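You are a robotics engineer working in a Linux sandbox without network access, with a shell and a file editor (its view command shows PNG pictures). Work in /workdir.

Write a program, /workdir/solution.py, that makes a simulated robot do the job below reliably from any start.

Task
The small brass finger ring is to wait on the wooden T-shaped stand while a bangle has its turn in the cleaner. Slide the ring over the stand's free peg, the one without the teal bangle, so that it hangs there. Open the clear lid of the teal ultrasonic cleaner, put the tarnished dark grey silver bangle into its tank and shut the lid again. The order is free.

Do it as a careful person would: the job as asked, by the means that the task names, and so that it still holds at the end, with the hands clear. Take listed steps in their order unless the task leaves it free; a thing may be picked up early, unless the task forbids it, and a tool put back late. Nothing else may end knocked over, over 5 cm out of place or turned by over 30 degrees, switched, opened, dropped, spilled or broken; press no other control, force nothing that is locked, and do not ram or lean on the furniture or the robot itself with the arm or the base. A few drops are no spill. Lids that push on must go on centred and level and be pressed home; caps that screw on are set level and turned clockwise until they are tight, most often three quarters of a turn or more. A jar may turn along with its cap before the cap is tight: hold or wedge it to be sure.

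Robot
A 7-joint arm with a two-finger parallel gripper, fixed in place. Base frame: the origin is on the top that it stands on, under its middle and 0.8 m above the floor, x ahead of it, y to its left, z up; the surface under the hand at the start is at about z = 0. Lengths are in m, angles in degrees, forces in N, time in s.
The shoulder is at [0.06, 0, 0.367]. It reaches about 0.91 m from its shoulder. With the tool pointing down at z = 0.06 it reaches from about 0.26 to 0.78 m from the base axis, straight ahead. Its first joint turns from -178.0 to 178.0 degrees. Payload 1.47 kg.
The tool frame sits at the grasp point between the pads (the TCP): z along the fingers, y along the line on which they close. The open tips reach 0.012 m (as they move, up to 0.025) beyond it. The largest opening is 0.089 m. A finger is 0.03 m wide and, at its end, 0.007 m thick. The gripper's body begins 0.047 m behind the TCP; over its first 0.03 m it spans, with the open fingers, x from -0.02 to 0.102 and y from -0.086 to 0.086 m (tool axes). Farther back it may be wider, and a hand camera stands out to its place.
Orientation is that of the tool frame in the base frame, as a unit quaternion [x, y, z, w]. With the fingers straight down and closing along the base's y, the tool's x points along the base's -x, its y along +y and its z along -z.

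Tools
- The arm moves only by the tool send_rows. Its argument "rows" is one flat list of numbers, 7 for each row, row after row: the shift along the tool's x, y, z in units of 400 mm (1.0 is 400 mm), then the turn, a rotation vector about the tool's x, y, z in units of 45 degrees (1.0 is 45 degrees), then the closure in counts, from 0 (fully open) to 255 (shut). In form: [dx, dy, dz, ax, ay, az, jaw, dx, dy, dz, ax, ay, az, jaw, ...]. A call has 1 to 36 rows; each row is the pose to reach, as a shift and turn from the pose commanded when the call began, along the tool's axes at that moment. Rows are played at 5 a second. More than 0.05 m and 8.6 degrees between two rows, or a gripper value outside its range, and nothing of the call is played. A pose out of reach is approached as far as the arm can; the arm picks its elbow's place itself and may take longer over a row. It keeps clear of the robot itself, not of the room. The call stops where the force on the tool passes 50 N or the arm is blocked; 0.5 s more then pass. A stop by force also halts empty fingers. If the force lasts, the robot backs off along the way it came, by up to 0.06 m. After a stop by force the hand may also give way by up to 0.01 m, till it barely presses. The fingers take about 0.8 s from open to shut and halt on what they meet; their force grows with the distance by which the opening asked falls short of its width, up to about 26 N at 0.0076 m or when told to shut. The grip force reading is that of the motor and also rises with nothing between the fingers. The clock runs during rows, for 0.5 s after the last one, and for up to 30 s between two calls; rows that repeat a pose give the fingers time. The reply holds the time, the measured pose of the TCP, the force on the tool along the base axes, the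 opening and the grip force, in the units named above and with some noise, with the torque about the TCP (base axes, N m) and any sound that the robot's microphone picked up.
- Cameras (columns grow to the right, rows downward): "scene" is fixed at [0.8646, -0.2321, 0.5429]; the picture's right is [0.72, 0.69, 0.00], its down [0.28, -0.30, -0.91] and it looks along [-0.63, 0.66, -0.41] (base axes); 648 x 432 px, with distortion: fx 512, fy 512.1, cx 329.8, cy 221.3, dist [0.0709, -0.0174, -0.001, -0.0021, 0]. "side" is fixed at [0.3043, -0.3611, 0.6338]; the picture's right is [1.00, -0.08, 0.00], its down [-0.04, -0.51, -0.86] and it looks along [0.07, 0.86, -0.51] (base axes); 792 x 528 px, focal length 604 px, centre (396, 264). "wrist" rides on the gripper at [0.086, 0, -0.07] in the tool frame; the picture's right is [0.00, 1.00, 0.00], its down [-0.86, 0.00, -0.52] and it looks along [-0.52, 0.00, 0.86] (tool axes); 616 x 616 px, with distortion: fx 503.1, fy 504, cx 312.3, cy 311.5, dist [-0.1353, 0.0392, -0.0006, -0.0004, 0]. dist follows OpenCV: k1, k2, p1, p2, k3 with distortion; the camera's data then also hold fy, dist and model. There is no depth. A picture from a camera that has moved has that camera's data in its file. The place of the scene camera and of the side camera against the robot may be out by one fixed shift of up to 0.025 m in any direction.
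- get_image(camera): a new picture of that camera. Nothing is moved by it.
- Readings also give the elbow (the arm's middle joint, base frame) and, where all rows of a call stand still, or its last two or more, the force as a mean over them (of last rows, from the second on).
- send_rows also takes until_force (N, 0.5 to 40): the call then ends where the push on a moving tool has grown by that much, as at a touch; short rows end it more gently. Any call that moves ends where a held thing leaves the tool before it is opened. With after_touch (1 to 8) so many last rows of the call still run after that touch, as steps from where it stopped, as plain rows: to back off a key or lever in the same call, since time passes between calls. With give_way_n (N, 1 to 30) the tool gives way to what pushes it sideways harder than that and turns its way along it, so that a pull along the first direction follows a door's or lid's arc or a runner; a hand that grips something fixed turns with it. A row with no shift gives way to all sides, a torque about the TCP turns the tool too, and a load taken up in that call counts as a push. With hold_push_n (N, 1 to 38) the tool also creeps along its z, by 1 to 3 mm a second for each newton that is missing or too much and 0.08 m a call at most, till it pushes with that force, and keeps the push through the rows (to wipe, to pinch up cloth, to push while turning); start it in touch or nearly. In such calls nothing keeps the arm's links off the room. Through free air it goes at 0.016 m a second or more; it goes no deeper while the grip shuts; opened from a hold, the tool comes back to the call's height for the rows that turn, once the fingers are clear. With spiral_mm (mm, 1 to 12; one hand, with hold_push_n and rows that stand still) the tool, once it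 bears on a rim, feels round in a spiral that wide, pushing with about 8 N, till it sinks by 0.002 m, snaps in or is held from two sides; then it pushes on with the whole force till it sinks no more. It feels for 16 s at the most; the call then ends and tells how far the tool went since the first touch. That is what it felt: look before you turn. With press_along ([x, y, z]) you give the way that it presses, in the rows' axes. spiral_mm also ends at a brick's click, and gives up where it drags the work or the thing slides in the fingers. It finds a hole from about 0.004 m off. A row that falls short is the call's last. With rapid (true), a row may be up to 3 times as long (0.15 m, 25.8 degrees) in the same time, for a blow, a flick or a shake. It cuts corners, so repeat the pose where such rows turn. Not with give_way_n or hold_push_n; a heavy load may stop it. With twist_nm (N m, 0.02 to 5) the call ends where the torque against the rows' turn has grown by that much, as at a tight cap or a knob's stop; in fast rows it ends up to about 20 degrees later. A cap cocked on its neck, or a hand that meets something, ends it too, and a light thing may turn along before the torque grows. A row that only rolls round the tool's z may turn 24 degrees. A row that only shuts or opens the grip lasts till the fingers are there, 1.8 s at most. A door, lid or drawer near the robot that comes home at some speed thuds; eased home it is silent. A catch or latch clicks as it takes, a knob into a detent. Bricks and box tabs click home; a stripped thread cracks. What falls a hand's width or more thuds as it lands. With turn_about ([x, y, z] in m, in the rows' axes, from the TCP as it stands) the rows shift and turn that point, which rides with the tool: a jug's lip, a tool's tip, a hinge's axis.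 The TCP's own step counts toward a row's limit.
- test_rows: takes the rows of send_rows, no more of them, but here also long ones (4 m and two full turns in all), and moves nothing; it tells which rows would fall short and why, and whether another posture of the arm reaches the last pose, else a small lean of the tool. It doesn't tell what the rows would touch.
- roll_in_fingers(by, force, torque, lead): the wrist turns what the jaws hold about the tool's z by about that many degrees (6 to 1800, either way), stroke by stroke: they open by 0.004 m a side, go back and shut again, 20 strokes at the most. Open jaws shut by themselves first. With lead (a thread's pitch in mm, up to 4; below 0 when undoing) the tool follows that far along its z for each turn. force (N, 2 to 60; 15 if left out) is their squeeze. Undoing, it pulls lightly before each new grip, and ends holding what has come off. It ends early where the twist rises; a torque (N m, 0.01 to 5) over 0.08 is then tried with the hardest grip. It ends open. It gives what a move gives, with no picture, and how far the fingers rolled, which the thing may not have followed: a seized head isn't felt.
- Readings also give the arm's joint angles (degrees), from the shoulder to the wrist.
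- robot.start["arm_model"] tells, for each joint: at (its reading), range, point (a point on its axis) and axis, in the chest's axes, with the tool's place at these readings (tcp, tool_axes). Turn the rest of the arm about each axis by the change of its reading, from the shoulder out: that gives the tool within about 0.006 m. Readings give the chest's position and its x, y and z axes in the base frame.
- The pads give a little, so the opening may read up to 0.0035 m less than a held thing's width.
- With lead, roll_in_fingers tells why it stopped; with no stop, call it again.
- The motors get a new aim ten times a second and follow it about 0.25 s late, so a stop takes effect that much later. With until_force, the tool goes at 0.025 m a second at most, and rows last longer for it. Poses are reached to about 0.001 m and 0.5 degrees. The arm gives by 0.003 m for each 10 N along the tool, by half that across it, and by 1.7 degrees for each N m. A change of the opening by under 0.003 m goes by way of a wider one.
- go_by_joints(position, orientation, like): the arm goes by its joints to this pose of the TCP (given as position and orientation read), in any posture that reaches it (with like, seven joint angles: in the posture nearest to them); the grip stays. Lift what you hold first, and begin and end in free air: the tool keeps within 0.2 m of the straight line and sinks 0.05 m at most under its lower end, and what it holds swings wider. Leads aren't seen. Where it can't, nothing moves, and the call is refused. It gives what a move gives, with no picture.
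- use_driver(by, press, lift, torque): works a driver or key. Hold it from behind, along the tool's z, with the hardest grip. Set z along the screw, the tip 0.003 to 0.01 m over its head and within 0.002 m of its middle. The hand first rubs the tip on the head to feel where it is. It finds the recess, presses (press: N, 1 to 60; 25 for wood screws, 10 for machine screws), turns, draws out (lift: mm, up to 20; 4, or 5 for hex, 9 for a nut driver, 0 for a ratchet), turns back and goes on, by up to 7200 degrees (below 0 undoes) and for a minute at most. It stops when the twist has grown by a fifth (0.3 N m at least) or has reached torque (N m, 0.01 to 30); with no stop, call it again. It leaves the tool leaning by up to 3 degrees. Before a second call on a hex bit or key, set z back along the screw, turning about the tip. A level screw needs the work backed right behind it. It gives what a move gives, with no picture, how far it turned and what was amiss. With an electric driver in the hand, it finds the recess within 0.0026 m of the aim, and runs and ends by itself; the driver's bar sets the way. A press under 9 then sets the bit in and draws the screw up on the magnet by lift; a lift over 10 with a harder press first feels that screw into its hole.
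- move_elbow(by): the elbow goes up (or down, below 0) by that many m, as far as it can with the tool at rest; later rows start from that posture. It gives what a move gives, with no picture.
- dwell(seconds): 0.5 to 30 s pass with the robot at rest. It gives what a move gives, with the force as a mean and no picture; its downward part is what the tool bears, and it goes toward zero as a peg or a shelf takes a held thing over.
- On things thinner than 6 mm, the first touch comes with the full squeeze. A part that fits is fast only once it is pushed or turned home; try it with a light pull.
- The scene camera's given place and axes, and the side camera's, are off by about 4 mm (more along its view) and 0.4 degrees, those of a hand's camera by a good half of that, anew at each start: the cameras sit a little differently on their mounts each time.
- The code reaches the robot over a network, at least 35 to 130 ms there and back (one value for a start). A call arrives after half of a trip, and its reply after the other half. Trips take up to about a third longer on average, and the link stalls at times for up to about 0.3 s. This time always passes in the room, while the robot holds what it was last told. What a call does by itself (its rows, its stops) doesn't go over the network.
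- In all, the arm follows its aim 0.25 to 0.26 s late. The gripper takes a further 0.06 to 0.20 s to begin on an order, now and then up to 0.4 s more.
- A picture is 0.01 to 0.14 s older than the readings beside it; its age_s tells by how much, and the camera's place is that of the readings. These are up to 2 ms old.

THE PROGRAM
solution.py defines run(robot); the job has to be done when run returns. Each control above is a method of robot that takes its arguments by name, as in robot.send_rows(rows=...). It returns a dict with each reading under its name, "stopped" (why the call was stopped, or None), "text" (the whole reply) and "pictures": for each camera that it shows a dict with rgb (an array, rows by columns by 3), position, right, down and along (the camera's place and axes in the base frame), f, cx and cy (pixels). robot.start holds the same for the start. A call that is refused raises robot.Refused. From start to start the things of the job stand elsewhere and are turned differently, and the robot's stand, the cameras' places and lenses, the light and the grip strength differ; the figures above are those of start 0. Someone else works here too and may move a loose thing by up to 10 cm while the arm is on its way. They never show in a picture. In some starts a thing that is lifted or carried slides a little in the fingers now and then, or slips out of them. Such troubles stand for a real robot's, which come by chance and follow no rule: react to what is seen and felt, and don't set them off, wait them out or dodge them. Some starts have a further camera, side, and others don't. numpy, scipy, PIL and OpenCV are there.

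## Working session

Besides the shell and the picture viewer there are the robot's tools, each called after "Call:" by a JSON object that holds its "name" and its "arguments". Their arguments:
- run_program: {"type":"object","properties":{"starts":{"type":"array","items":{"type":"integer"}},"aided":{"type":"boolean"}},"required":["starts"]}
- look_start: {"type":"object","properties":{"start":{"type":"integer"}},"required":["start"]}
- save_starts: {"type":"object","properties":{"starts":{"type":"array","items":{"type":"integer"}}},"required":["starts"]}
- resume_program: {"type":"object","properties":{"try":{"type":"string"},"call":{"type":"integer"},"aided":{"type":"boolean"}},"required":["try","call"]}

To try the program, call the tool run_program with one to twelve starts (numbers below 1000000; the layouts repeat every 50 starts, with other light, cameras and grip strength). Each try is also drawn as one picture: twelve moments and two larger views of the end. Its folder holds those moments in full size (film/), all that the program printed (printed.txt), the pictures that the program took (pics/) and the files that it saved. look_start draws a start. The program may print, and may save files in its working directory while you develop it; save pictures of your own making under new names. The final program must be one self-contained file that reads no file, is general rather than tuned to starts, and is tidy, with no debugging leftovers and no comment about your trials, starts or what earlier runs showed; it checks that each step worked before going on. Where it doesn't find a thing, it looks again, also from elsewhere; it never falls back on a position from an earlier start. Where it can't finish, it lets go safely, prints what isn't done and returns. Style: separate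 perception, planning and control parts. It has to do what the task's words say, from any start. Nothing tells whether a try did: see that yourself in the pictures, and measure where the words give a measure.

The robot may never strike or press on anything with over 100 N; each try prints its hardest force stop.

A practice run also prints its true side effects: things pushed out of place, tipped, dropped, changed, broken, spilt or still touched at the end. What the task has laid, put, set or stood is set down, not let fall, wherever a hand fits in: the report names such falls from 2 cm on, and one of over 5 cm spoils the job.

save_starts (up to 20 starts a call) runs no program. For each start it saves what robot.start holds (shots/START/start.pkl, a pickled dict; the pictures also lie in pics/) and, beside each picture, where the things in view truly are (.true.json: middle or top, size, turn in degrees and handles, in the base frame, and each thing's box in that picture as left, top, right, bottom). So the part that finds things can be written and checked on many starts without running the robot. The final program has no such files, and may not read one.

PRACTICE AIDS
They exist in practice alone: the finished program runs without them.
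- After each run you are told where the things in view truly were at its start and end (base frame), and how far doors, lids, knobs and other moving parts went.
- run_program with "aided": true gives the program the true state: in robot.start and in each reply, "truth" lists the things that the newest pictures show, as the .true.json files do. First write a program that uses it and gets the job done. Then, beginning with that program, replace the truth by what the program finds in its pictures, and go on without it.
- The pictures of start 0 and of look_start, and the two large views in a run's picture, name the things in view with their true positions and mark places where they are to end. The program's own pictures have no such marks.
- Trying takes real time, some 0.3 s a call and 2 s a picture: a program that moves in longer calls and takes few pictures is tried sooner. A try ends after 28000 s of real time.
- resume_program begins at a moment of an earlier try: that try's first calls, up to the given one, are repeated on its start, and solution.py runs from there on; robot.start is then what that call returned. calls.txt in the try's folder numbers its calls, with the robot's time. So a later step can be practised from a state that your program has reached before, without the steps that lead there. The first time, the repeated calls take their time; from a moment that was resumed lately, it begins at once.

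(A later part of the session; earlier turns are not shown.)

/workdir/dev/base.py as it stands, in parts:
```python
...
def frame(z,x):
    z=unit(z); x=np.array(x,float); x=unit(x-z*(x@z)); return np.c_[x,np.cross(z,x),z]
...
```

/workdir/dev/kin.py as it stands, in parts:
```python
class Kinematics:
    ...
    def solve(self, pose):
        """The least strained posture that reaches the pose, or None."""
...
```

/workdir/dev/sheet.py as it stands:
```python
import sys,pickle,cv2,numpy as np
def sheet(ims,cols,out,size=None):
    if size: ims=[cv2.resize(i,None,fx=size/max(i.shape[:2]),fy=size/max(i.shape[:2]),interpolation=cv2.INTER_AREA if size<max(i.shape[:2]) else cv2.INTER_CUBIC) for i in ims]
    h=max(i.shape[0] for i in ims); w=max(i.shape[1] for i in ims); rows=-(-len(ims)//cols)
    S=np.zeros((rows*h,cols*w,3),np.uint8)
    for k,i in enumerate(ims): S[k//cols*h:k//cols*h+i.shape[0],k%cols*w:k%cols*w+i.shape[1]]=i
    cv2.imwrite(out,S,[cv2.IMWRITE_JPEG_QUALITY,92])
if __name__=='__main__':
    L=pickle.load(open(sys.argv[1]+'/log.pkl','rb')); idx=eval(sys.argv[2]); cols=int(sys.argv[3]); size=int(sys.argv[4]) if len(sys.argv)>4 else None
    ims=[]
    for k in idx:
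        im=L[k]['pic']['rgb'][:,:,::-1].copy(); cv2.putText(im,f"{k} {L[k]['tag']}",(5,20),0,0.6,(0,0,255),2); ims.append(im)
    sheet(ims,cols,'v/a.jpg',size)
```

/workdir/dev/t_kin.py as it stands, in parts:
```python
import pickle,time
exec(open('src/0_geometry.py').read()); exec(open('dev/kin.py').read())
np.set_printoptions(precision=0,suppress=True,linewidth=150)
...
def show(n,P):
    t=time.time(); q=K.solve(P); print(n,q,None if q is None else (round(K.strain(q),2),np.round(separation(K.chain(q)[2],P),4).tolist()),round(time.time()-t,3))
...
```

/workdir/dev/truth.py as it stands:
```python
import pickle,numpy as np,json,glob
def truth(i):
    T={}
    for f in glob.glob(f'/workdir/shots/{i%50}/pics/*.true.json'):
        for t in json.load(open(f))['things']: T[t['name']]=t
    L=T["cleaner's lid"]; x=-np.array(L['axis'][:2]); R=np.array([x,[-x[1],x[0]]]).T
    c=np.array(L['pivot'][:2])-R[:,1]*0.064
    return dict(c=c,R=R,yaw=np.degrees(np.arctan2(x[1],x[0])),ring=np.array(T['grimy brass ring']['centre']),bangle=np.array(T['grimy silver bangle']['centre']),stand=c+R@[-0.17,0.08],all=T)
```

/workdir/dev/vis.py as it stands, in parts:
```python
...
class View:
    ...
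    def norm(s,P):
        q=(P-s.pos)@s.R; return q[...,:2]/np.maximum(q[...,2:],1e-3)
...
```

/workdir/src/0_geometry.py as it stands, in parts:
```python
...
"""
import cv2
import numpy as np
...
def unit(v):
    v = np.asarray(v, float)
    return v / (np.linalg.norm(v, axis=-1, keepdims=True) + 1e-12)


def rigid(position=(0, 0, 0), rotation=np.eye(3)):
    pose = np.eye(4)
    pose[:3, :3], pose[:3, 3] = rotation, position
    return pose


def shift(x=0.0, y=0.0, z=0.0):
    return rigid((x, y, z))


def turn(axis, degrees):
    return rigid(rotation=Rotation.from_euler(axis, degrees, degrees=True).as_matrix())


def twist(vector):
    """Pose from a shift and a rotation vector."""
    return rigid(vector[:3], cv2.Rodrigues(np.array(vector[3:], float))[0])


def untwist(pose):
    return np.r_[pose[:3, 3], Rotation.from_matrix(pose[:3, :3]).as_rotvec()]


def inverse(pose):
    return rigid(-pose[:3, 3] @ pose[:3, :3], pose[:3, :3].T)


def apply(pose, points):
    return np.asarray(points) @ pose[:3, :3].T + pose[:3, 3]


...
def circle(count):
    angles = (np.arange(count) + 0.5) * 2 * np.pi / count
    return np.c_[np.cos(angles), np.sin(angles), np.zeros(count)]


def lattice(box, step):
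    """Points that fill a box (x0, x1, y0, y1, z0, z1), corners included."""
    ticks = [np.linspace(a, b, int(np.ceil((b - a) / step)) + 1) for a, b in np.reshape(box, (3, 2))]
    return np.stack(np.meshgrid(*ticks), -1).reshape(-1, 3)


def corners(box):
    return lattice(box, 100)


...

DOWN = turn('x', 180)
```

Call:
{"name": "run_program", "arguments": {"starts": [6,21,30,2]}}

```text
start 6: the program ran to its end; ended at 7 s after 6 calls; force stops 0; side effects: none; picture: runs/007_start6/film.png
truly, at the start (base frame, m): grimy brass ring middle [0.685, 0.081, 0.002], turned -27.0 degrees; right peg of the stand top [0.497, 0.43, 0.215], turned 0.0 degrees; cleaner's lid middle [0.61, 0.358, 0.095], turned to -0.0 degrees (shut 0.0, open 100.0); grimy silver bangle middle [0.813, 0.239, 0.002], turned 100.0 degrees; cleaner's tank top [0.61, 0.36, 0.035], turned 0.0 degrees; enamelled bangle middle [0.393, 0.444, 0.191], turned 0.0 degrees; display stand middle [0.443, 0.44, 0.114], turned 0.0 degrees
truly, at the end (base frame, m): grimy brass ring middle [0.685, 0.081, 0.002], turned -27.0 degrees; right peg of the stand top [0.497, 0.43, 0.215], turned 0.0 degrees; cleaner's lid middle [0.61, 0.358, 0.095], turned to -0.0 degrees (shut 0.0, open 100.0); grimy silver bangle middle [0.813, 0.239, 0.002], turned 100.0 degrees
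truly, parts that move: cleaner's lid turns from 0 (shut) to 100 (open) degrees: -0 at the start, -0 to -0 on the way, -0 at the end; earring hook turns from -100 (shut) to 100 (open) degrees: -0 at the start, -0 to -0 on the way, -0 at the end; cleaner's time key slides from 0 (shut) to 2 (open) mm: -0 at the start, -0 to -0 on the way, -0 at the end
[ 45. -43.  -0. 157.   0.  25.   0.] [45.4, -43.2, -0.5, 157.5, -0.5, 24.7, 0.6] 3.4

start 21: the program ran to its end; ended at 7 s after 6 calls; force stops 0; side effects: none; picture: runs/007_start21/film.png
truly, at the start (base frame, m): grimy brass ring middle [0.471, 0.409, 0.002], turned 107.0 degrees; right peg of the stand top [0.624, 0.016, 0.215], turned -135.0 degrees; cleaner's lid middle [0.494, -0.013, 0.095], turned to -0.0 degrees (shut 0.0, open 100.0); grimy silver bangle middle [0.291, 0.333, 0.002], turned 135.0 degrees; cleaner's tank top [0.495, -0.014, 0.035], turned -135.0 degrees
truly, at the end (base frame, m): grimy brass ring middle [0.471, 0.409, 0.002], turned 107.0 degrees; right peg of the stand top [0.624, 0.016, 0.215], turned -135.0 degrees; cleaner's lid middle [0.494, -0.013, 0.095], turned to -0.0 degrees (shut 0.0, open 100.0); grimy silver bangle middle [0.291, 0.333, 0.002], turned 135.0 degrees; cleaner's tank top [0.495, -0.014, 0.035], turned -135.0 degrees; UV lamp's start key middle [0.308, -0.187, 0.073], slid to -0.0 (shut 0.0, open 0.002); UV lamp middle [0.357, -0.18, 0.036], turned -135.0 degrees; enamelled bangle middle [0.707, 0.08, 0.191], turned -135.0 degrees; ultrasonic cleaner middle [0.482, -0.001, 0.046], turned -135.0 degrees; cleaner's start key middle [0.41, 0.014, 0.035], slid to -0.0 (shut 0.0, open 0.002); ultrasonic cleaner plug middle [0.656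, -0.189, 0.08], turned -135.0 degrees; UV lamp plug middle [0.515, -0.331, 0.08], turned -135.0 degrees; UV lamp's drawer middle [0.339, -0.162, 0.018], slid to 0.0 (shut 0.0, open 0.085); cleaner's time key middle [0.467, 0.071, 0.035], slid to -0.0 (shut 0.0, open 0.002); ultrasonic cleaner cord middle [0.606, -0.128, 0.011]; display stand middle [0.67, 0.047, 0.114], turned -135.0 degrees
truly, parts that move: cleaner's lid turns from 0 (shut) to 100 (open) degrees: -0 at the start, -0 to -0 on the way, -0 at the end; cleaner's time key slides from 0 (shut) to 2 (open) mm: -0 at the start, -0 to -0 on the way, -0 at the end; cleaner's start key slides from 0 (shut) to 2 (open) mm: -0 at the start, -0 to -0 on the way, -0 at the end; UV lamp's start key slides from 0 (shut) to 2 (open) mm: -0 at the start, -0 to -0 on the way, -0 at the end; UV lamp's drawer slides from 0 (shut) to 85 (open) mm: 0 at the start, 0 to 0 on the way, 0 at the end
[ 45. -43.   0. 157.  -0.  25.   0.] [44.9, -43.2, 0.2, 157.5, -0.2, 24.7, 0.2] 3.6

start 30: the program ran to its end; ended at 7 s after 6 calls; force stops 0; side effects: none; picture: runs/007_start30/film.png
truly, at the start (base frame, m): grimy brass ring middle [0.262, 0.107, 0.002], turned -123.0 degrees; right peg of the stand top [0.447, 0.43, 0.215], turned 0.0 degrees; cleaner's lid middle [0.56, 0.358, 0.095], turned to -0.0 degrees (shut 0.0, open 100.0); grimy silver bangle middle [0.556, -0.014, 0.002], turned -55.0 degrees
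truly, at the end (base frame, m): grimy brass ring middle [0.262, 0.107, 0.002], turned -123.0 degrees; right peg of the stand top [0.447, 0.43, 0.215], turned 0.0 degrees; cleaner's lid middle [0.56, 0.358, 0.095], turned to -0.0 degrees (shut 0.0, open 100.0); grimy silver bangle middle [0.556, -0.014, 0.002], turned -55.0 degrees
truly, parts that move: cleaner's lid turns from 0 (shut) to 100 (open) degrees: -0 at the start, -0 to -0 on the way, -0 at the end; cleaner's time key slides from 0 (shut) to 2 (open) mm: -0 at the start, -0 to -0 on the way, -0 at the end; earring hook turns from -100 (shut) to 100 (open) degrees: -0 at the start, -0 to -0 on the way, -0 at the end; cleaner's start key slides from 0 (shut) to 2 (open) mm: -0 at the start, -0 to -0 on the way, -0 at the end
[ 45. -43.   0. 157.  -0.  25.   0.] [44.9, -43.4, 0.2, 157.5, -0.1, 24.8, 0.3] 3.7

start 2: the program ran to its end; ended at 7 s after 6 calls; force stops 0; side effects: none; picture: runs/007_start2/film.png
truly, at the start (base frame, m): grimy brass ring middle [0.27, 0.056, 0.002], turned -96.0 degrees; right peg of the stand top [0.397, 0.43, 0.215], turned 0.0 degrees; cleaner's lid middle [0.51, 0.358, 0.095], turned to -0.0 degrees (shut 0.0, open 100.0); grimy silver bangle middle [0.484, 0.05, 0.002], turned 17.0 degrees; cleaner's tank top [0.51, 0.36, 0.035], turned 0.0 degrees; enamelled bangle middle [0.293, 0.444, 0.191], turned 0.0 degrees
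truly, at the end (base frame, m): grimy brass ring middle [0.27, 0.056, 0.002], turned -96.0 degrees; right peg of the stand top [0.397, 0.43, 0.215], turned 0.0 degrees; cleaner's lid middle [0.51, 0.358, 0.095], turned to -0.0 degrees (shut 0.0, open 100.0); grimy silver bangle middle [0.484, 0.05, 0.002], turned 17.0 degrees
truly, parts that move: cleaner's lid turns from 0 (shut) to 100 (open) degrees: -0 at the start, -0 to -0 on the way, -0 at the end; cleaner's time key slides from 0 (shut) to 2 (open) mm: -0 at the start, -0 to -0 on the way, -0 at the end; cleaner's start key slides from 0 (shut) to 2 (open) mm: -0 at the start, -0 to -0 on the way, -0 at the end
[ 45. -43.  -0. 157.   0.  25.   0.] [45.3, -43.3, -0.2, 157.5, -0.4, 24.6, 0.3] 3.5
```

```bash
cd /workdir; cat > dev/logs.py <<'E'
import pickle,cv2,numpy as np,glob,sys
sys.path.insert(0,'/workdir/dev')
from sheet import sheet
from truth import truth
def load(d):
    L=pickle.load(open(d+'/log.pkl','rb'))
    for n,kw,o in L['calls']:
        if isinstance(o,dict):
            for p in o.get('pictures',{}).values(): p['rgb']=cv2.imdecode(p['rgb'],1)
    return L
def pics(L):
    last=L['start']; out=[]
    for k,(n,kw,o) in enumerate(L['calls']):
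        if not isinstance(o,dict): continue
        if n=='get_image': out.append((k+1,o['pictures'][kw['camera']],last))
        elif 'position' in o: last=o
    return out
if __name__=='__main__':
    ims=[]
    for d in sorted(glob.glob('/workdir/runs/'+sys.argv[1])):
        P=pics(load(d))
        for i in (range(len(P)) if sys.argv[2]=='all' else eval(sys.argv[2])):
            im=P[i][1]['rgb'][:,:,::-1].copy(); cv2.putText(im,f"{d.split('start')[-1]}:{i} c{P[i][0]}",(5,25),0,0.8,(0,0,255),2); ims.append(im)
    sheet(ims,int(sys.argv[3]),'/workdir/v/a.jpg',int(sys.argv[4]))
E
python dev/logs.py "007_*" all 3 616
```

```text
(no output)
```

View /workdir/v/a.jpg

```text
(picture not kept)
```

```bash
cd /workdir/src; cat > 1_models.py <<'E'


# -------------------------------------------------------------------------------- models

class Solid:
    """Convex parts, given by their corners, that stand out from their ground in a tone."""

    def __init__(self, tone, *parts):
        self.tone, self.parts = tone, parts

    def outline(self, camera):
        """Points of the silhouette seen from a camera pose, and points just outside them."""
        to_camera = inverse(camera)
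        hulls = []
        for part in self.parts:
            flat = pinhole(apply(to_camera, part)).astype(np.float32)
            order = cv2.convexHull(flat, returnPoints=False)[:, 0]
            hulls.append((part[order], flat[order]))
        points, beyond = [np.zeros((0, 3))], [np.zeros((0, 3))]
        for hull, flat in hulls:
            marks = np.r_[0, np.cumsum(np.linalg.norm(np.roll(flat, -1, 0) - flat, axis=1))]
            spots = np.arange(0.004, min(marks[-1], 6), 0.008)
            side = np.searchsorted(marks, spots) - 1
            along = (np.roll(hull, -1, 0) - hull)[side]
            edge = hull[side] + along * ((spots - marks[side]) / np.diff(marks)[side])[:, None]
            outside = edge + 1e-4 * unit(np.cross(along, edge - camera[:3, 3]))
            for _, other in hulls:
                if other is not flat:
                    free = ~in_polygon(pinhole(apply(to_camera, outside)), other)
                    edge, outside = edge[free], outside[free]
            points.append(edge)
            beyond.append(outside)
        return np.vstack(points), np.vstack(beyond)


class Hoop:
    """A ring of round wire about the z axis, with its range of redness."""

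    tone = 'dark'

    def __init__(self, name, radius, wire, redness):
        self.name, self.radius, self.wire, self.redness = name, radius, wire, redness
        self.width = 2 * (radius + wire)

    def outline(self, camera):
        spokes = circle(48)
        core = spokes * self.radius
        across = unit(np.cross(np.cross([0, 0, 1], spokes), core - camera[:3, 3]))
        core, across = np.r_[core, core], np.r_[across, -across]
        return core + across * self.wire, core + across * (self.wire + 1e-4)


def rod(start, end, radius):
    """Corners of a rod that lies across the x axis."""
    start, end = np.array(start), np.array(end)
    rim = radius * circle(12)[:, :2] @ [[1, 0, 0], np.cross(unit(end - start), [1, 0, 0])]
    return np.r_[start + rim, end + rim]


def tank_edge(margin):
    """The edge of the tank's opening, widened by a margin."""
    spokes = circle(64)
    return np.sign(spokes) * abs(spokes) ** 0.417 * [0.074 + margin, 0.051 + margin, 0] + [0, 0, 0.092]


RING = Hoop('ring', 0.0096, 0.0023, (0.13, 0.6))
BANGLE = Hoop('bangle', 0.0317, 0.0021, (-0.05, 0.11))

TANK_FLOOR = 0.035
HINGE = shift(0, 0.064, 0.095)
LID_OPEN = 98
TAB = Solid('light', corners([-0.018, 0.018, -0.076, -0.059, 0.0935, 0.097]))
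CLEANER = [Solid('red', tank_edge(0)), Solid('dark', corners([-0.018, 0.018, -0.089, -0.071, 0.0345, 0.0345]))]
CLEANER_BOXES = [[-0.088, 0.088, -0.063, 0.07, 0, 0.098], [-0.054, 0.054, -0.099, -0.06, 0, 0.038]]
TAB_BOX = [-0.018, 0.018, -0.076, -0.059, 0.093, 0.098]
OPEN_LID_BOX = [-0.088, 0.088, 0.06, 0.092, 0.09, 0.236]
BEHIND_BOX = [-2, 2, 0.2, 2, 0, 2]
CLEANER_PATTERN = [('teal', tank_edge(0.005), 1.0), ('teal', tank_edge(-0.008), -0.5), ('teal', tank_edge(-0.02), -0.5)]

PEG_X = 0.052
PEG = np.array([[0, 0.014, 0.212], [0, -0.0292, 0.212], [0, -0.0375, 0.218]])  # root, bend, tip
STAND_BOXES = [[-0.0745, 0.0745, -0.042, 0.042, 0, 0.015], [-0.0095, 0.0095, 0.016, 0.031, 0.015, 0.2],
               [-0.0745, 0.0745, 0.014, 0.033, 0.2, 0.2235]]
PEGS_BOX = [-0.088, 0.088, -0.04, 0.014, 0.15, 0.226]
STAND = [Solid('warm', *map(corners, STAND_BOXES),
               *[rod(PEG[k] + [x, 0, 0], PEG[k + 1] + [x, 0, 0], 0.003) for x in (-PEG_X, PEG_X) for k in (0, 1)])]
STAND_PATTERN = [('wood', lattice([-0.07, 0.07, -0.038, 0.038, 0.015, 0.015], 0.008), 0.5),
                 ('wood', lattice([-0.07, 0.07, 0.018, 0.029, 0.2235, 0.2235], 0.004), 0.5),
                 ('wood', np.r_[lattice([-0.08, 0.08, -0.05, -0.05, 0.015, 0.015], 0.004),
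                                lattice([-0.083, -0.083, -0.04, 0.04, 0.015, 0.015], 0.004),
                                lattice([0.083, 0.083, -0.04, 0.04, 0.015, 0.015], 0.004)], -0.5),
                 ('wood', lattice([-0.08, 0.08, 0.044, 0.044, 0.2235, 0.2235], 0.004), -0.25)]

WIDE_OPEN = 0.0889


def fingertip(gap):
    """How far the fingertips reach beyond the TCP at an opening."""
    return np.sqrt(0.055 ** 2 - ((gap - 0.018) / 2) ** 2) - 0.0299


def fingers(gap):
    """Pads, plates and ribs of both fingers in the tool frame."""
    parts = []
    for half, inner, outer, end, rounding in ((0.0148, 0.0002, 0.003, 0.00095, 0.003),
                                              (0.01615, 0.002, 0.0071, 0.00025, 0.0035),
                                              (0.008, 0.004, 0.0134, 0.0126, 0.001)):
        arc = circle(16)[:4, :2] * rounding + [half - rounding, -end - rounding]
        profile = np.r_[arc, [[half, -0.039]]]
        plate = np.array([(side * x, y + gap / 2, z + fingertip(gap))
                          for x, z in profile for side in (-1, 1) for y in (inner, outer)])
        parts += [plate, plate * [1, -1, 1]]
    return Solid('dark', *parts)


def hand_boxes(gap):
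    """Boxes in the tool frame round the fingers, their linkage, the body, the camera and the wrist."""
    y, z = gap / 2, fingertip(gap)
    half = [[-0.0162, 0.0162, y, y + 0.0071, z - 0.039, z],
            [-0.009, 0.009, y, y + 0.0134, z - 0.045, z - 0.0126],
            [-0.019, 0.019, y, y + 0.02, z - 0.052, z - 0.038],
            [-0.019, 0.019, y, y + 0.035, z - 0.066, z - 0.05],
            [-0.02, 0.02, 0, max(y + 0.042, 0.052), -0.09, z - 0.064]]
    mirrored = [[x0, x1, -y1, -y0, z0, z1] for x0, x1, y0, y1, z0, z1 in half]
    return half + mirrored + [[-0.05, 0.04, -0.052, 0.052, -0.15, -0.08], [0.04, 0.102, -0.018, 0.018, -0.14, -0.05],
                              [-0.045, 0.045, -0.045, 0.045, -0.29, -0.15]]
E
python - <<'E'
s=open('0_geometry.py').read()
s=s.replace('''

DOWN = turn''','''

def pinhole(points):
    return points[..., :2] / np.maximum(points[..., 2:], 1e-3)


def in_polygon(points, polygon):
    """Which points lie in a convex polygon with anticlockwise corners."""
    side, offset = np.roll(polygon, -1, 0) - polygon, points[:, None] - polygon
    return (side[:, 0] * offset[..., 1] > side[:, 1] * offset[..., 0]).all(1)


DOWN = turn''')
open('0_geometry.py','w').write(s)
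E
cat > 2_perception.py <<'E'


# ---------------------------------------------------------------------------- perception

def camera_pose(picture):
    axes = np.c_[picture['right'], picture['down'], picture['along']]
    return rigid(picture['position'], Rotation.from_matrix(axes).as_matrix())


def sample(image, pixels):
    pixels = pixels.astype(np.float32)
    return cv2.remap(image, pixels[..., 0], pixels[..., 1], cv2.INTER_LINEAR, borderMode=cv2.BORDER_REPLICATE)


def disc(size):
    return cv2.getStructuringElement(cv2.MORPH_ELLIPSE, (size, size))


def ramp(values, low, high):
    return np.clip((values - low) / (high - low), 0, 1)


class View:
    """A white-balanced picture of the hand camera, with the poses of camera and tool."""

    def __init__(self, picture, tool, mount, gap):
        self.tool, self.pose, self.gap = tool, tool @ mount, gap
        self.focal = np.array([picture['f'], picture.get('fy', picture['f'])])
        self.centre = np.array([picture['cx'], picture['cy']])
        self.distortion = picture.get('dist', np.zeros(5))
        self.rgb = picture['rgb']
        pale = self.rgb[::4, ::4].reshape(-1, 3) + 1.0
        pale = pale[pale.max(1) <= max(250, np.percentile(pale.max(1), 50))]
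        pale = pale[pale.min(1) >= np.percentile(pale.min(1), 65)]
        self.white = np.median(pale, 0).astype(np.float32)
        self.clear = self._beside_hand()

    def _beside_hand(self):
        mask = np.zeros(self.rgb.shape[:2], np.uint8)
        mask[4:-4, 4:-4] = 1
        for box in hand_boxes(self.gap)[:8]:
            pixels = self.project(apply(self.tool, lattice(box, 0.02)))
            cv2.fillConvexPoly(mask, cv2.convexHull(np.clip(pixels, -3000, 3000).astype(np.int32)), 0)
        return cv2.erode(mask, disc(7))

    def project(self, points):
        x, y = np.moveaxis(pinhole(apply(inverse(self.pose), points)), -1, 0)
        k1, k2, p1, p2, k3 = self.distortion
        square = np.minimum(x * x + y * y, 1.5)
        gain = 1 + square * (k1 + square * (k2 + square * k3))
        return np.stack([x * gain + 2 * p1 * x * y + p2 * (square + 2 * x * x),
                         y * gain + 2 * p2 * x * y + p1 * (square + 2 * y * y)], -1) * self.focal + self.centre

    def shows(self, pixels):
        """Which pixels lie in the picture and beside the hand."""
        columns, rows = np.moveaxis(np.clip(pixels, 0, np.array(self.clear.shape[::-1]) - 1).astype(int), -1, 0)
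        return self.clear[rows, columns] > 0

    def tone(self, name):
        """The picture in one tone, on a scale where the table's brightness is about 1."""
        red, green, blue = cv2.split(cv2.GaussianBlur(self.rgb / self.white, (0, 0), 0.8))
        light = (red + green + blue) / 3
        total = 3 * light + 0.15
        return {
            'light': lambda: light,
            'dark': lambda: -light,
            'warm': lambda: red - blue,
            'red': lambda: red - (green + blue) / 2,
            'redness': lambda: (red - blue) / total,
            'colour': lambda: (np.max([red, green, blue], 0) - np.min([red, green, blue], 0)) / total,
            'teal': lambda: ramp((np.minimum(green, blue) - red) / total, 0.015, 0.045),
            'wood': lambda: ramp((red - blue) / total, 0.1, 0.17) * ramp(red, 0.4, 0.6),
        }[name]()

    def read(self, tone, points):
        """The tone at a 2D array of points in space, and which of them are in sight."""
        pixels = self.project(points)
        return sample(self.tone(tone), pixels), self.shows(pixels)


def find_edges(view, shape, pose, reach, contrast):
    """Pairs a shape's outline with the nearby edges in a picture.

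    Gives the outline's points, their edges' pixels and normals, and the outline's number of
    points in sight.
    """
    points, beyond = shape.outline(inverse(pose) @ view.pose)
    pixels = view.project(apply(pose, points))
    normals = unit(view.project(apply(pose, beyond)) - pixels)
    seen = view.shows(pixels)
    points, pixels, normals = points[seen], pixels[seen], normals[seen]
    if not seen.any():
        return points, pixels, normals, 0
    steps = np.arange(-reach - 1, reach + 1.1, 0.5)
    profile = sample(view.tone(shape.tone), pixels[:, None] + normals[:, None] * steps[:, None])
    fall = profile[:, :-2] - profile[:, 2:]
    peak, height = fall.argmax(1), fall.max(1)
    weight = np.maximum(fall - 0.5 * height[:, None], 0) * (abs(np.arange(fall.shape[1]) - peak[:, None]) <= 4)
    offset = weight @ steps[1:-1] / (weight.sum(1) + 1e-9)
    found = (height > contrast) & (peak > 0) & (peak < fall.shape[1] - 1)
    return points[found], (pixels + normals * offset[:, None])[found], normals[found], len(points)


Fit = collections.namedtuple('Fit', 'pose support count')


def fit_pose(views, shapes, guess, slack, reaches=(10, 6, 4, 3), contrast=0.015):
    """Moves shapes from a guessed pose onto their edges in the views.

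    slack holds the likely errors of the guess along and about its axes, in mm and degrees.
    The fit's support is the share of the count of outline points in sight that lie on edges.
    """
    scale = np.r_[np.array(slack[:3]) / 1000, np.radians(slack[3:])]
    state = np.zeros(6)
    for reach in reaches:
        pairs = [(view, *find_edges(view, shape, guess @ twist(state * scale), reach, contrast))
                 for view in views for shape in shapes]

        def misses(trial):
            pose = guess @ twist(trial * scale)
            return np.concatenate([((view.project(apply(pose, points)) - pixels) * normals).sum(1)
                                   for view, points, pixels, normals, _ in pairs])

        slope = (np.array([misses(state + 0.01 * axis) for axis in np.eye(6)]) - misses(state)).T / 0.01
        for _ in range(6):
            miss = misses(state)
            weighted = slope.T * 0.2 / (1 + (miss / max(0.8, reach / 4)) ** 2)
            state = state - np.linalg.solve(weighted @ slope + np.eye(6), weighted @ miss + state)
    count = sum(pair[-1] for pair in pairs)
    return Fit(guess @ twist(state * scale), np.sum(abs(misses(state)) < 1.5) / max(count, 1), count)


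def calibrate_mount(views, mount):
    """Corrects the camera's place on the hand by where the open fingers show."""
    for view in views:
        view.clear = np.zeros_like(view.clear)
        view.clear[4:int(0.95 * len(view.clear)), 4:-4] = 1
        view.pose = np.eye(4)
    shape = fingers(views[0].gap)
    seen_from_camera = Solid(shape.tone, *[apply(inverse(mount), part) for part in shape.parts])
    fit = fit_pose(views, [seen_from_camera], np.eye(4), (3, 3, 3, 0.15, 0.15, 0.15), (30, 15, 6, 3, 3))
    return mount @ inverse(fit.pose), fit.support


def table_grid(centre, half, cell, height):
    ticks = np.arange(-half, half + cell / 2, cell)
    x, y = np.meshgrid(ticks + centre[0], ticks + centre[1])
    return np.stack([x, y, np.full_like(x, height)], -1).astype(np.float32)


def match_pattern(views, pattern, cell=0.004, size=30):
    """The upright pose at which a pattern of tones fits the views best, and its score."""
    centre = np.mean([view.pose[:2, 3] for view in views], 0)
    layers = []
    for tone, points, weight in pattern:
        grid = table_grid(centre, 0.65, cell, points[0, 2])
        values, seen = map(np.array, zip(*[view.read(tone, grid) for view in views]))
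        layers.append((weight * (values * seen).sum(0) / np.maximum(seen.sum(0), 1) / len(points)).astype(np.float32))
    best = -np.inf, None
    for yaw in range(0, 360, 5):
        score = 0
        for layer, (_, points, _) in zip(layers, pattern):
            kernel = np.zeros((2 * size + 1, 2 * size + 1), np.float32)
            columns, rows = np.round(apply(turn('z', yaw), points)[:, :2] / cell).astype(int).T + size
            np.add.at(kernel, (rows, columns), 1)
            score = score + cv2.filter2D(layer, -1, kernel, borderType=cv2.BORDER_CONSTANT)
        if score.max() > best[0]:
            best = score.max(), shift(*grid.reshape(-1, 3)[score.argmax(), :2]) @ turn('z', yaw)
    return best[::-1]


def find_cleaner(views):
    guess, score = match_pattern(views, CLEANER_PATTERN)
    fits = [fit_pose(views, CLEANER + [TAB], guess @ turn('z', yaw), (5, 5, 0.3, 0.01, 0.01, 4)) for yaw in (0, 180)]
    fit = max(fits, key=lambda fit: fit.support)
    print('cleaner', round(score, 2), [round(f.support, 2) for f in fits], fit.count)  # DEV
    return fit.pose if score > 0.6 and fit.support > 0.5 else None


def find_stand(views):
    guess, score = match_pattern(views, STAND_PATTERN)
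    fit = fit_pose(views, STAND, guess, (6, 6, 2, 1, 1, 4), (14, 10, 6, 4, 3))
    print('stand', round(score, 2), round(fit.support, 2), fit.count)  # DEV
    return fit.pose if score > 0.6 and fit.support > 0.5 else None


def hoop_peaks(view, hoop, centre, half, height, cell=0.001):
    """Places at a height where a thin circle of the hoop's size shows, with their strengths."""
    grid = table_grid(centre, half, cell, height)
    light, seen = view.read('light', grid)
    light = np.log(light + 0.05)
    thin = cv2.morphologyEx(light, cv2.MORPH_CLOSE, disc(9)) - cv2.morphologyEx(light, cv2.MORPH_OPEN, disc(9))
    thin = cv2.GaussianBlur(thin * seen, (0, 0), 1.0)

    def at(offset):
        return np.roll(thin, -np.round(offset[1::-1] / cell).astype(int), (0, 1))

    ridges = [at(spoke * hoop.radius) - np.maximum(at(spoke * (hoop.radius - 0.007)), at(spoke * (hoop.radius + 0.007)))
              for spoke in circle(16)]
    strength = np.sort(ridges, 0)[3:8].mean(0)
    peaks = (strength > 0.1) & (strength == cv2.dilate(strength, disc(15)))
    return sorted(zip(strength[peaks], grid[peaks]), key=lambda peak: -peak[0])[:6]


def hoop_redness(view, hoop, pose):
    redness, seen = view.read('redness', apply(pose, circle(48) * hoop.radius)[None])
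    return np.median(redness[seen]) if seen.any() else np.inf
E
sed -i 's/^import cv2$/import collections\n\nimport cv2/' 0_geometry.py
cd ..; cat > dev/lib.py <<'E'
import sys,glob,time; sys.path.insert(0,'/workdir/dev')
from logs import *
for _f in sorted(glob.glob('/workdir/src/[0-4]_*.py')): exec(compile(open(_f).read(),_f,'exec'))
np.set_printoptions(precision=4,suppress=True,linewidth=170)
NOM=rigid([0.086,0,-0.07],Rotation.from_matrix(np.array([[0,1,0],[-0.856,0,-0.517],[-0.517,0,0.856]]).T).as_matrix())
def tool(o): return rigid(o['position'],Rotation.from_quat(o['orientation']).as_matrix())
def draw(v,shapes,pose,im=None,scale=1,col=(255,0,255)):
    if im is None: im=cv2.resize(v.rgb[:,:,::-1],None,fx=scale,fy=scale,interpolation=cv2.INTER_CUBIC)
    for s in shapes:
        p,_=s.outline(inverse(pose)@v.pose)
        for u in (v.project(apply(pose,p))+.5)*scale-.5:
            if abs(u).max()<1e4: cv2.circle(im,tuple(np.round(u*16).astype(int)),10,col,-1,cv2.LINE_AA,4)
    return im
def fmt(P): return f"{np.round(P[:3,3]*1000,1)} {np.round(Rotation.from_matrix(P[:3,:3]).as_euler('xyz',degrees=True),2)}"
E
cat > dev/t1.py <<'E'
from lib import *
ims=[]
for d in sorted(glob.glob('runs/007_*')):
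    L=load(d); n=int(d.split('start')[-1]); t=truth(n); P=pics(L); print('==',n)
    for k,p,o in [(0,L['start']['pictures']['wrist'],L['start'])]+P: print('  bias',(camera_pose(p)[:3,3]-(tool(o)@NOM)[:3,3])*1000,np.degrees(untwist(inverse(tool(o)@NOM)@camera_pose(p))[3:]),o['finger_gap'])
    for sel in ([0],[1],[2],[0,1,2]):
        m,s=calibrate_mount([View(P[k][1],tool(P[k][2]),NOM,WIDE_OPEN) for k in sel],NOM); print('  mount',fmt(inverse(NOM)@m),round(s,2))
    V=[View(p,tool(o),m,WIDE_OPEN) for k,p,o in P]
    t0=time.time(); C=find_cleaner(V); S=find_stand(V); print(time.time()-t0)
    T=shift(*t['c'])@turn('z',t['yaw'])
    if C is not None: print(fmt(inverse(T)@C))
    if S is not None: print(fmt(inverse(T)@S))
    for v in V:
        im=v.rgb[:,:,::-1].copy(); im[v.clear==0]//=2
        if C is not None: draw(v,CLEANER+[TAB],C,im)
        if S is not None: draw(v,STAND,S,im)
        ims.append(im)
        for h in (RING,BANGLE):
            for s,p in hoop_peaks(v,h,v.pose[:2,3],0.45,h.wire):
                f=fit_pose([v],[h],shift(*p),(3,3,0.1,0.1,0.1,0.01),(4,3))
                print('   ',h.name,round(s,2),round(f.support,2),f.count,'red',round(hoop_redness(v,h,f.pose),3),'err',np.round((f.pose[:2,3]-t[h.name][:2])*1000,1))
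sheet(ims[:6],3,'v/a.jpg')
E
python dev/t1.py
```

```text
== 2
  bias [-0.7  0.1  0.5] [-0.0383 -0.0572  0.0396] 0.0888
  bias [-1.1144 -0.2761  0.4821] [-0.0189  0.0646  0.0139] 0.0888
  bias [-0.8724  0.263   0.066 ] [ 0.0054  0.0305 -0.0144] 0.0888
  bias [-0.8945  0.1938  0.3801] [-0.0024 -0.0261 -0.0665] 0.0888
  mount [-2.6 -0.7 -2.2] [ 0.01 -0.05 -0.01] 0.7
  mount [-2.6 -0.7 -2.2] [ 0.02 -0.03 -0.01] 0.76
  mount [-2.6 -0.7 -2.2] [ 0.02 -0.03  0.  ] 0.78
  mount [-2.5 -0.6 -2.2] [ 0.04 -0.06  0.  ] 0.75
cleaner 0.81 [np.float64(0.82), np.float64(0.61)] 342
stand 0.47 0.82 374
11.515197038650513
[ 1.8  1.4 -0.2] [ 0.   -0.    0.12]
    ring 0.45 0.85 82 red 0.1 err [ 1.4 -1.1]
    bangle 0.57 0.85 96 red 0.019 err [ 1.4 -1.7]
    bangle 0.6 0.92 89 red 0.014 err [ 1.9 -3.7]
== 21
  bias [-0.1 -0.6  0.4] [-0.0079  0.0397  0.0262] 0.0886
  bias [-0.8385 -0.8933  0.0612] [ 0.11   -0.0625 -0.0074] 0.0886
  bias [-0.9149 -0.537   0.1595] [-0.0519  0.025   0.018 ] 0.0886
  bias [-0.8373 -0.5061  0.2738] [-0.1088 -0.0416  0.0484] 0.0886
  mount [ 0.4 -2.5 -2. ] [ 0.03 -0.01 -0.06] 0.75
  mount [ 0.4 -2.5 -2. ] [ 0.03 -0.   -0.07] 0.78
  mount [ 0.4 -2.5 -2. ] [ 0.03 -0.01 -0.07] 0.72
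  mount [ 0.3 -2.5 -2. ] [ 0.07  0.   -0.09] 0.74
cleaner 0.88 [np.float64(0.6), np.float64(0.84)] 347
stand 0.96 0.81 501
11.55884337425232
[-0.8  0.2 -0.1] [0.   0.   0.08]
[-170.9   80.9    0. ] [-0.04  1.42  0.03]
    ring 0.39 0.91 96 red 0.125 err [-1.7  0.1]
    ring 0.18 0.66 96 red 0.002 err [243.7 -31.3]
    bangle 0.42 0.85 96 red 0.034 err [-2.  1.]
    ring 0.33 0.92 96 red 0.131 err [-0.3  1.7]
    ring 0.16 0.48 96 red 0.022 err [ 356.9 -203.1]
    ring 0.14 0.83 96 red 0.034 err [ 269.2 -236.9]
    ring 0.13 0.48 96 red -0.001 err [ 350.7 -182.2]
    ring 0.13 0.5 96 red -0.004 err [246.7 -27. ]
    ring 0.12 0.75 96 red -0.191 err [ -35.9 -370.6]
== 30
  bias [0.7 0.1 0.4] [0.0462 0.0198 0.0402] 0.0886
  bias [ 0.3174 -0.4445  0.1229] [ 0.0164 -0.0274  0.0642] 0.0886
  bias [0.1532 0.2291 0.3408] [-0.1261  0.0697  0.038 ] 0.0886
  bias [-0.1243  0.2364 -0.7177] [-0.3073 -0.0149  0.1722] 0.0886
  mount [-2.1  0.9  0.3] [ 0.   -0.01 -0.  ] 0.73
  mount [-2.1  0.9  0.3] [ 0.01 -0.01 -0.01] 0.76
  mount [-2.1  0.9  0.3] [ 0.01 -0.01 -0.  ] 0.8
  mount [-2.1  0.9  0.2] [ 0.02 -0.01 -0.01] 0.77
cleaner 0.81 [np.float64(0.82), np.float64(0.62)] 354
stand 0.66 0.92 371
11.841246843338013
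[0.8 1.5 0. ] [ 0.   -0.    0.18]
[-169.4   83.4    1.9] [0.68 1.32 0.16]
    ring 0.43 0.81 84 red 0.174 err [0.  0.9]
    ring 0.13 0.44 87 red 0.009 err [-127.7  214.5]
    ring 0.11 0.68 96 red 0.034 err [ -5.3 296.6]
    ring 0.46 0.78 96 red 0.148 err [ 0.9 -0.2]
    bangle 0.48 0.83 96 red 0.033 err [ 0.7 -0.6]
    bangle 0.62 0.78 96 red 0.036 err [ 2.  -2.8]
== 6
  bias [-0.5 -0.4  0.4] [-0.0619 -0.073  -0.0665] 0.0885
  bias [-0.9844 -0.5895  0.2172] [-0.0724  0.022  -0.1197] 0.0885
  bias [-1.2173 -0.3653  0.595 ] [0.1003 0.2119 0.0437] 0.0885
  bias [-1.0107 -0.2829  0.5623] [-0.0305  0.0309 -0.0611] 0.0885
  mount [ 0.5 -0.1 -5.1] [ 0.01 -0.02 -0.08] 0.74
  mount [ 0.5 -0.1 -5.1] [ 0.01 -0.02 -0.08] 0.73
  mount [ 0.5 -0.1 -5.1] [ 0.01 -0.02 -0.08] 0.75
  mount [ 0.5  0.  -5.1] [ 0.05 -0.03 -0.1 ] 0.74
cleaner 0.82 [np.float64(0.77), np.float64(0.55)] 344
stand 0.68 0.91 366
11.493285655975342
[1.  0.6 0.2] [-0.    0.    0.05]
[-168.3   82.7    1.8] [0.6  1.3  0.07]
    ring 0.36 0.36 96 red 0.006 err [-510.   158.5]
    ring 0.14 0.42 96 red 0.001 err [-497.8  239.3]
    ring 0.12 0.59 82 red 0.009 err [-460.8  359. ]
    ring 0.11 0.75 96 red -0.145 err [-55.3 198.4]
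    ring 0.29 0.78 96 red 0.142 err [0.2 0.1]
    bangle 0.3 0.84 96 red 0.035 err [0.1 0.6]
    ring 0.35 0.84 96 red 0.139 err [ 1.6 -1.6]
```

```bash
cd /workdir; python - <<'E'
import re
s=open('src/1_models.py').read()
a=s.index("CLEANER_PATTERN ="); b=s.index("\n",a)
s=s[:a]+"CLEANER_PATTERN = [('teal', 0.092, [(tank_edge(0.005), 1), (tank_edge(-0.008), -0.5), (tank_edge(-0.02), -0.5)])]"+s[b:]
a=s.index("STAND_PATTERN ="); b=s.index("WIDE_OPEN")
s=s[:a]+'''STAND_PATTERN = [('wood', 0.015, [(lattice([-0.07, 0.07, -0.038, 0.038, 0, 0], 0.008), 0.5),
                                  (lattice([-0.08, 0.08, -0.05, -0.05, 0, 0], 0.004), -0.25),
                                  (lattice([-0.083, -0.083, -0.04, 0.04, 0, 0], 0.004), -0.125),
                                  (lattice([0.083, 0.083, -0.04, 0.04, 0, 0], 0.004), -0.125)]),
                 ('wood', 0.2235, [(lattice([-0.07, 0.07, 0.018, 0.029, 0, 0], 0.004), 0.5),
                                   (lattice([-0.08, 0.08, 0.044, 0.044, 0, 0], 0.004), -0.25)])]

'''+s[b:]
s=s.replace("(0.13, 0.6)","(0.07, 0.6)").replace("(-0.05, 0.11)","(-0.03, 0.08)")
open('src/1_models.py','w').write(s)
s=open('src/2_perception.py').read()
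a=s.index("def match_pattern"); b=s.index("def find_cleaner")
s=s[:a]+'''def match_pattern(views, pattern, cell=0.004, size=320):
    """The upright pose at which a pattern fits the views best, and its score.

    A pattern has layers, each with a tone, a height and weighted groups of points.
    """
    centre = np.mean([view.pose[:2, 3] for view in views], 0)
    spectra = []
    for tone, height, _ in pattern:
        grid = table_grid(centre, cell * (size - 1) / 2, cell, height)
        values, seen = map(np.array, zip(*[view.read(tone, grid) for view in views]))
        spectra.append(np.fft.rfft2((values * seen).sum(0) / np.maximum(seen.sum(0), 1)))
    best = None, -np.inf
    for yaw in range(0, 360, 5):
        product = 0
        for spectrum, (_, _, groups) in zip(spectra, pattern):
            kernel = np.zeros((size, size), np.float32)
            for points, weight in groups:
                columns, rows = -np.round(apply(turn('z', yaw), points)[:, :2] / cell).astype(int).T
                np.add.at(kernel, (rows, columns), weight / len(points))
            product = product + spectrum * np.fft.rfft2(kernel)
        score = np.fft.irfft2(product)
        if score.max() > best[1]:
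            best = shift(*grid.reshape(-1, 3)[score.argmax(), :2]) @ turn('z', yaw), score.max()
    return best


'''+s[b:]
s=s.replace("ramp((red - blue) / total, 0.1, 0.17) * ramp(red, 0.4, 0.6)","ramp((red - blue) / total, 0.06, 0.13) * ramp(red, 0.4, 0.6)")
s=s.replace("return fit.pose if score > 0.6 and fit.support > 0.5 else None","return fit.pose if score > 0.5 and fit.support > 0.55 else None")
open('src/2_perception.py','w').write(s)
E
python dev/t1.py | grep -v -e bias -e mount -e '    '
cat > dev/t2.py <<'E'
from lib import *
ims=[]
for n in range(35):
    s=pickle.load(open(f'shots/{n}/start.pkl','rb')); t=truth(n); p=s['pictures']['wrist']
    m,sup=calibrate_mount([View(p,tool(s),NOM,WIDE_OPEN)],NOM); v=View(p,tool(s),m,WIDE_OPEN); out=f'{n} mount {np.round(untwist(inverse(NOM)@m)[:3]*1000,1)} {sup:.2f}'
    for h in (RING,BANGLE):
        for st,q in hoop_peaks(v,h,v.pose[:2,3]+[0.35,0],0.45,h.wire):
            f=fit_pose([v],[h],shift(*q),(3,3,0.1,0.1,0.1,0.01),(4,3)); r=hoop_redness(v,h,f.pose); e=np.linalg.norm(f.pose[:2,3]-t[h.name][:2])*1000
            if e<10 or h is BANGLE or r>0.05: out+=f' | {h.name if e<10 else "FALSE-"+h.name} {st:.2f} s{f.support:.2f} r{r:.3f} '+(f'{e:.1f}' if e<10 else str(np.round((f.pose[:2,3]-t["c"])@t["R"],2)))
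    print(out)
E
python dev/t2.py
```

```text
== 2
cleaner 0.81 [np.float64(0.82), np.float64(0.61)] 342
stand 0.76 0.82 374
2.8654708862304688
== 21
cleaner 0.88 [np.float64(0.6), np.float64(0.84)] 347
stand 0.97 0.81 501
2.2946808338165283
[-0.8  0.2 -0.1] [0.   0.   0.08]
== 30
cleaner 0.81 [np.float64(0.82), np.float64(0.62)] 354
stand 0.91 0.92 371
2.884394645690918
== 6
cleaner 0.82 [np.float64(0.77), np.float64(0.55)] 344
stand 0.94 0.9 366
2.8933424949645996
0 mount [ 4.2 -1.6 -1.1] 0.65 | ring 0.56 s1.00 r0.114 2.9 | bangle 0.29 s0.95 r0.029 3.0 | FALSE-bangle 0.26 s0.98 r0.046 [ 0.43 -0.18]
1 mount [-1.6  0.2  3.1] 0.79 | ring 0.34 s1.00 r0.107 3.6 | FALSE-ring 0.13 s0.64 r0.074 [-0.42  0.08] | bangle 0.11 s1.00 r0.028 4.2
2 mount [-2.6 -0.7 -2.2] 0.73 | ring 0.54 s0.94 r0.116 3.3 | bangle 0.52 s0.99 r0.022 3.2 | FALSE-bangle 0.34 s0.98 r0.048 [ 0.42 -0.18]
3 mount [ 0.7  3.5 -0.8] 0.73
4 mount [ 0.6 -0.2  2.3] 0.80 | ring 0.29 s0.90 r0.111 2.7
5 mount [ 0.5 -1.5  5.6] 0.85 | ring 0.36 s0.99 r0.139 1.6 | bangle 0.40 s0.85 r0.047 1.4 | FALSE-bangle 0.34 s1.00 r0.101 [ 0.43 -0.18]
6 mount [ 0.5 -0.1 -5. ] 0.69 | ring 0.32 s1.00 r0.108 2.2 | bangle 0.28 s0.97 r0.029 2.2
7 mount [ 0.8  1.4 -2.4] 0.77 | ring 0.25 s0.94 r0.090 3.7 | FALSE-bangle 0.22 s0.98 r0.043 [ 0.42 -0.18]
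8 mount [-0.5 -1.5  4.3] 0.85 | ring 0.38 s1.00 r0.111 5.3
9 mount [-1.3  0.8  1.5] 0.69 | bangle 0.36 s0.96 r0.016 2.0 | FALSE-bangle 0.21 s0.92 r0.046 [ 0.43 -0.18]
10 mount [-2.8 -0.2  1.2] 0.83 | bangle 0.39 s0.89 r0.042 2.8 | FALSE-bangle 0.37 s1.00 r0.107 [ 0.42 -0.18]
11 mount [ 3.8  3.3 -0.5] 0.87 | ring 0.18 s1.00 r0.072 3.6 | bangle 0.30 s0.97 r0.014 2.6
12 mount [3.1 0.1 0.2] 0.79 | ring 0.40 s0.99 r0.131 2.8 | bangle 0.44 s0.90 r0.041 1.8 | FALSE-bangle 0.34 s0.98 r0.088 [ 0.43 -0.18]
13 mount [ 2.5 -1.4 -1.4] 0.78 | ring 0.48 s0.95 r0.128 1.2 | bangle 0.44 s0.91 r0.033 1.3 | FALSE-bangle 0.42 s0.98 r0.068 [ 0.43 -0.18]
14 mount [-1.5  2.7 -2.2] 0.74
15 mount [-1.1  1.2 -6.6] 0.50 | ring 0.39 s1.00 r0.091 4.4 | bangle 0.38 s0.86 r0.025 3.0 | FALSE-bangle 0.20 s0.93 r0.043 [ 0.44 -0.18]
16 mount [-0.3  1.3 -3.2] 0.79
17 mount [-1.2 -0.3 -4.8] 0.67 | bangle 0.54 s0.90 r0.029 2.0 | FALSE-bangle 0.30 s0.97 r0.089 [ 0.43 -0.18]
18 mount [ 1.5 -1.4  0.5] 0.64 | ring 0.69 s0.98 r0.133 3.7 | bangle 0.60 s0.94 r0.036 3.6 | FALSE-bangle 0.31 s0.98 r0.078 [ 0.43 -0.18]
19 mount [-0.5 -1.6 -0.7] 0.80 | ring 0.29 s1.00 r0.113 3.8 | bangle 0.27 s0.99 r0.033 3.6
20 mount [-0.3  1.7  1.4] 0.76 | bangle 0.41 s0.80 r0.037 2.2 | FALSE-bangle 0.34 s0.98 r0.074 [ 0.43 -0.18]
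21 mount [ 0.4 -2.5 -2. ] 0.76 | ring 0.41 s0.83 r0.125 0.4 | bangle 0.38 s0.78 r0.021 2.0 | FALSE-bangle 0.13 s0.91 r0.038 [-0.66  0.09]
22 mount [ 2.3 -2.  -7.1] 0.66 | ring 0.25 s0.99 r0.074 2.6 | bangle 0.35 s0.99 r0.021 2.3 | FALSE-bangle 0.18 s0.98 r0.049 [ 0.43 -0.18]
23 mount [-0.6 -0.1  0.5] 0.77 | ring 0.26 s0.92 r0.108 3.0
24 mount [ 0.   0.4 -5.8] 0.75 | ring 0.37 s0.95 r0.141 1.9 | bangle 0.40 s0.81 r0.036 1.6 | FALSE-bangle 0.36 s0.97 r0.072 [ 0.43 -0.18]
25 mount [ 0.1  0.7 -2.5] 0.74 | ring 0.27 s0.98 r0.142 4.4 | bangle 0.41 s0.96 r0.044 3.7 | FALSE-bangle 0.29 s0.99 r0.107 [ 0.42 -0.18]
26 mount [-0.1 -2.3  4.8] 0.86 | ring 0.21 s0.94 r0.096 2.2 | bangle 0.27 s0.91 r0.030 2.2 | FALSE-bangle 0.18 s0.99 r0.046 [ 0.43 -0.18]
27 mount [1.3 1.7 1.1] 0.79 | ring 0.48 s0.96 r0.141 2.9 | bangle 0.45 s0.97 r0.033 3.0 | FALSE-bangle 0.39 s0.96 r0.083 [ 0.43 -0.18]
28 mount [-1.3  1.  -2.3] 0.78 | ring 0.26 s0.97 r0.073 2.4 | bangle 0.34 s0.83 r0.036 1.8
29 mount [-0.8  1.1 -4.2] 0.66 | ring 0.43 s0.82 r0.152 2.0 | bangle 0.47 s0.95 r0.026 2.8 | FALSE-bangle 0.32 s0.98 r0.068 [ 0.43 -0.18]
30 mount [-2.1  0.9  0.3] 0.71 | bangle 0.57 s0.94 r0.044 2.9 | FALSE-bangle 0.45 s0.96 r0.091 [ 0.43 -0.18]
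31 mount [ 2.5 -0.9  3.6] 0.82 | ring 0.30 s1.00 r0.071 4.6 | FALSE-ring 0.11 s0.43 r0.149 [-0.12  0.1 ] | FALSE-bangle 0.18 s0.99 r0.029 [ 0.42 -0.18]
32 mount [-1.1 -0.2 -5.6] 0.72 | ring 0.27 s0.89 r0.137 1.5 | bangle 0.48 s0.84 r0.032 0.8 | FALSE-bangle 0.31 s1.00 r0.072 [ 0.43 -0.18]
33 mount [-0.6  2.1 -1.6] 0.75 | ring 0.24 s1.00 r0.069 1.5
34 mount [1.  2.8 0.5] 0.80 | FALSE-bangle 0.18 s1.00 r0.044 [ 0.43 -0.18]
```

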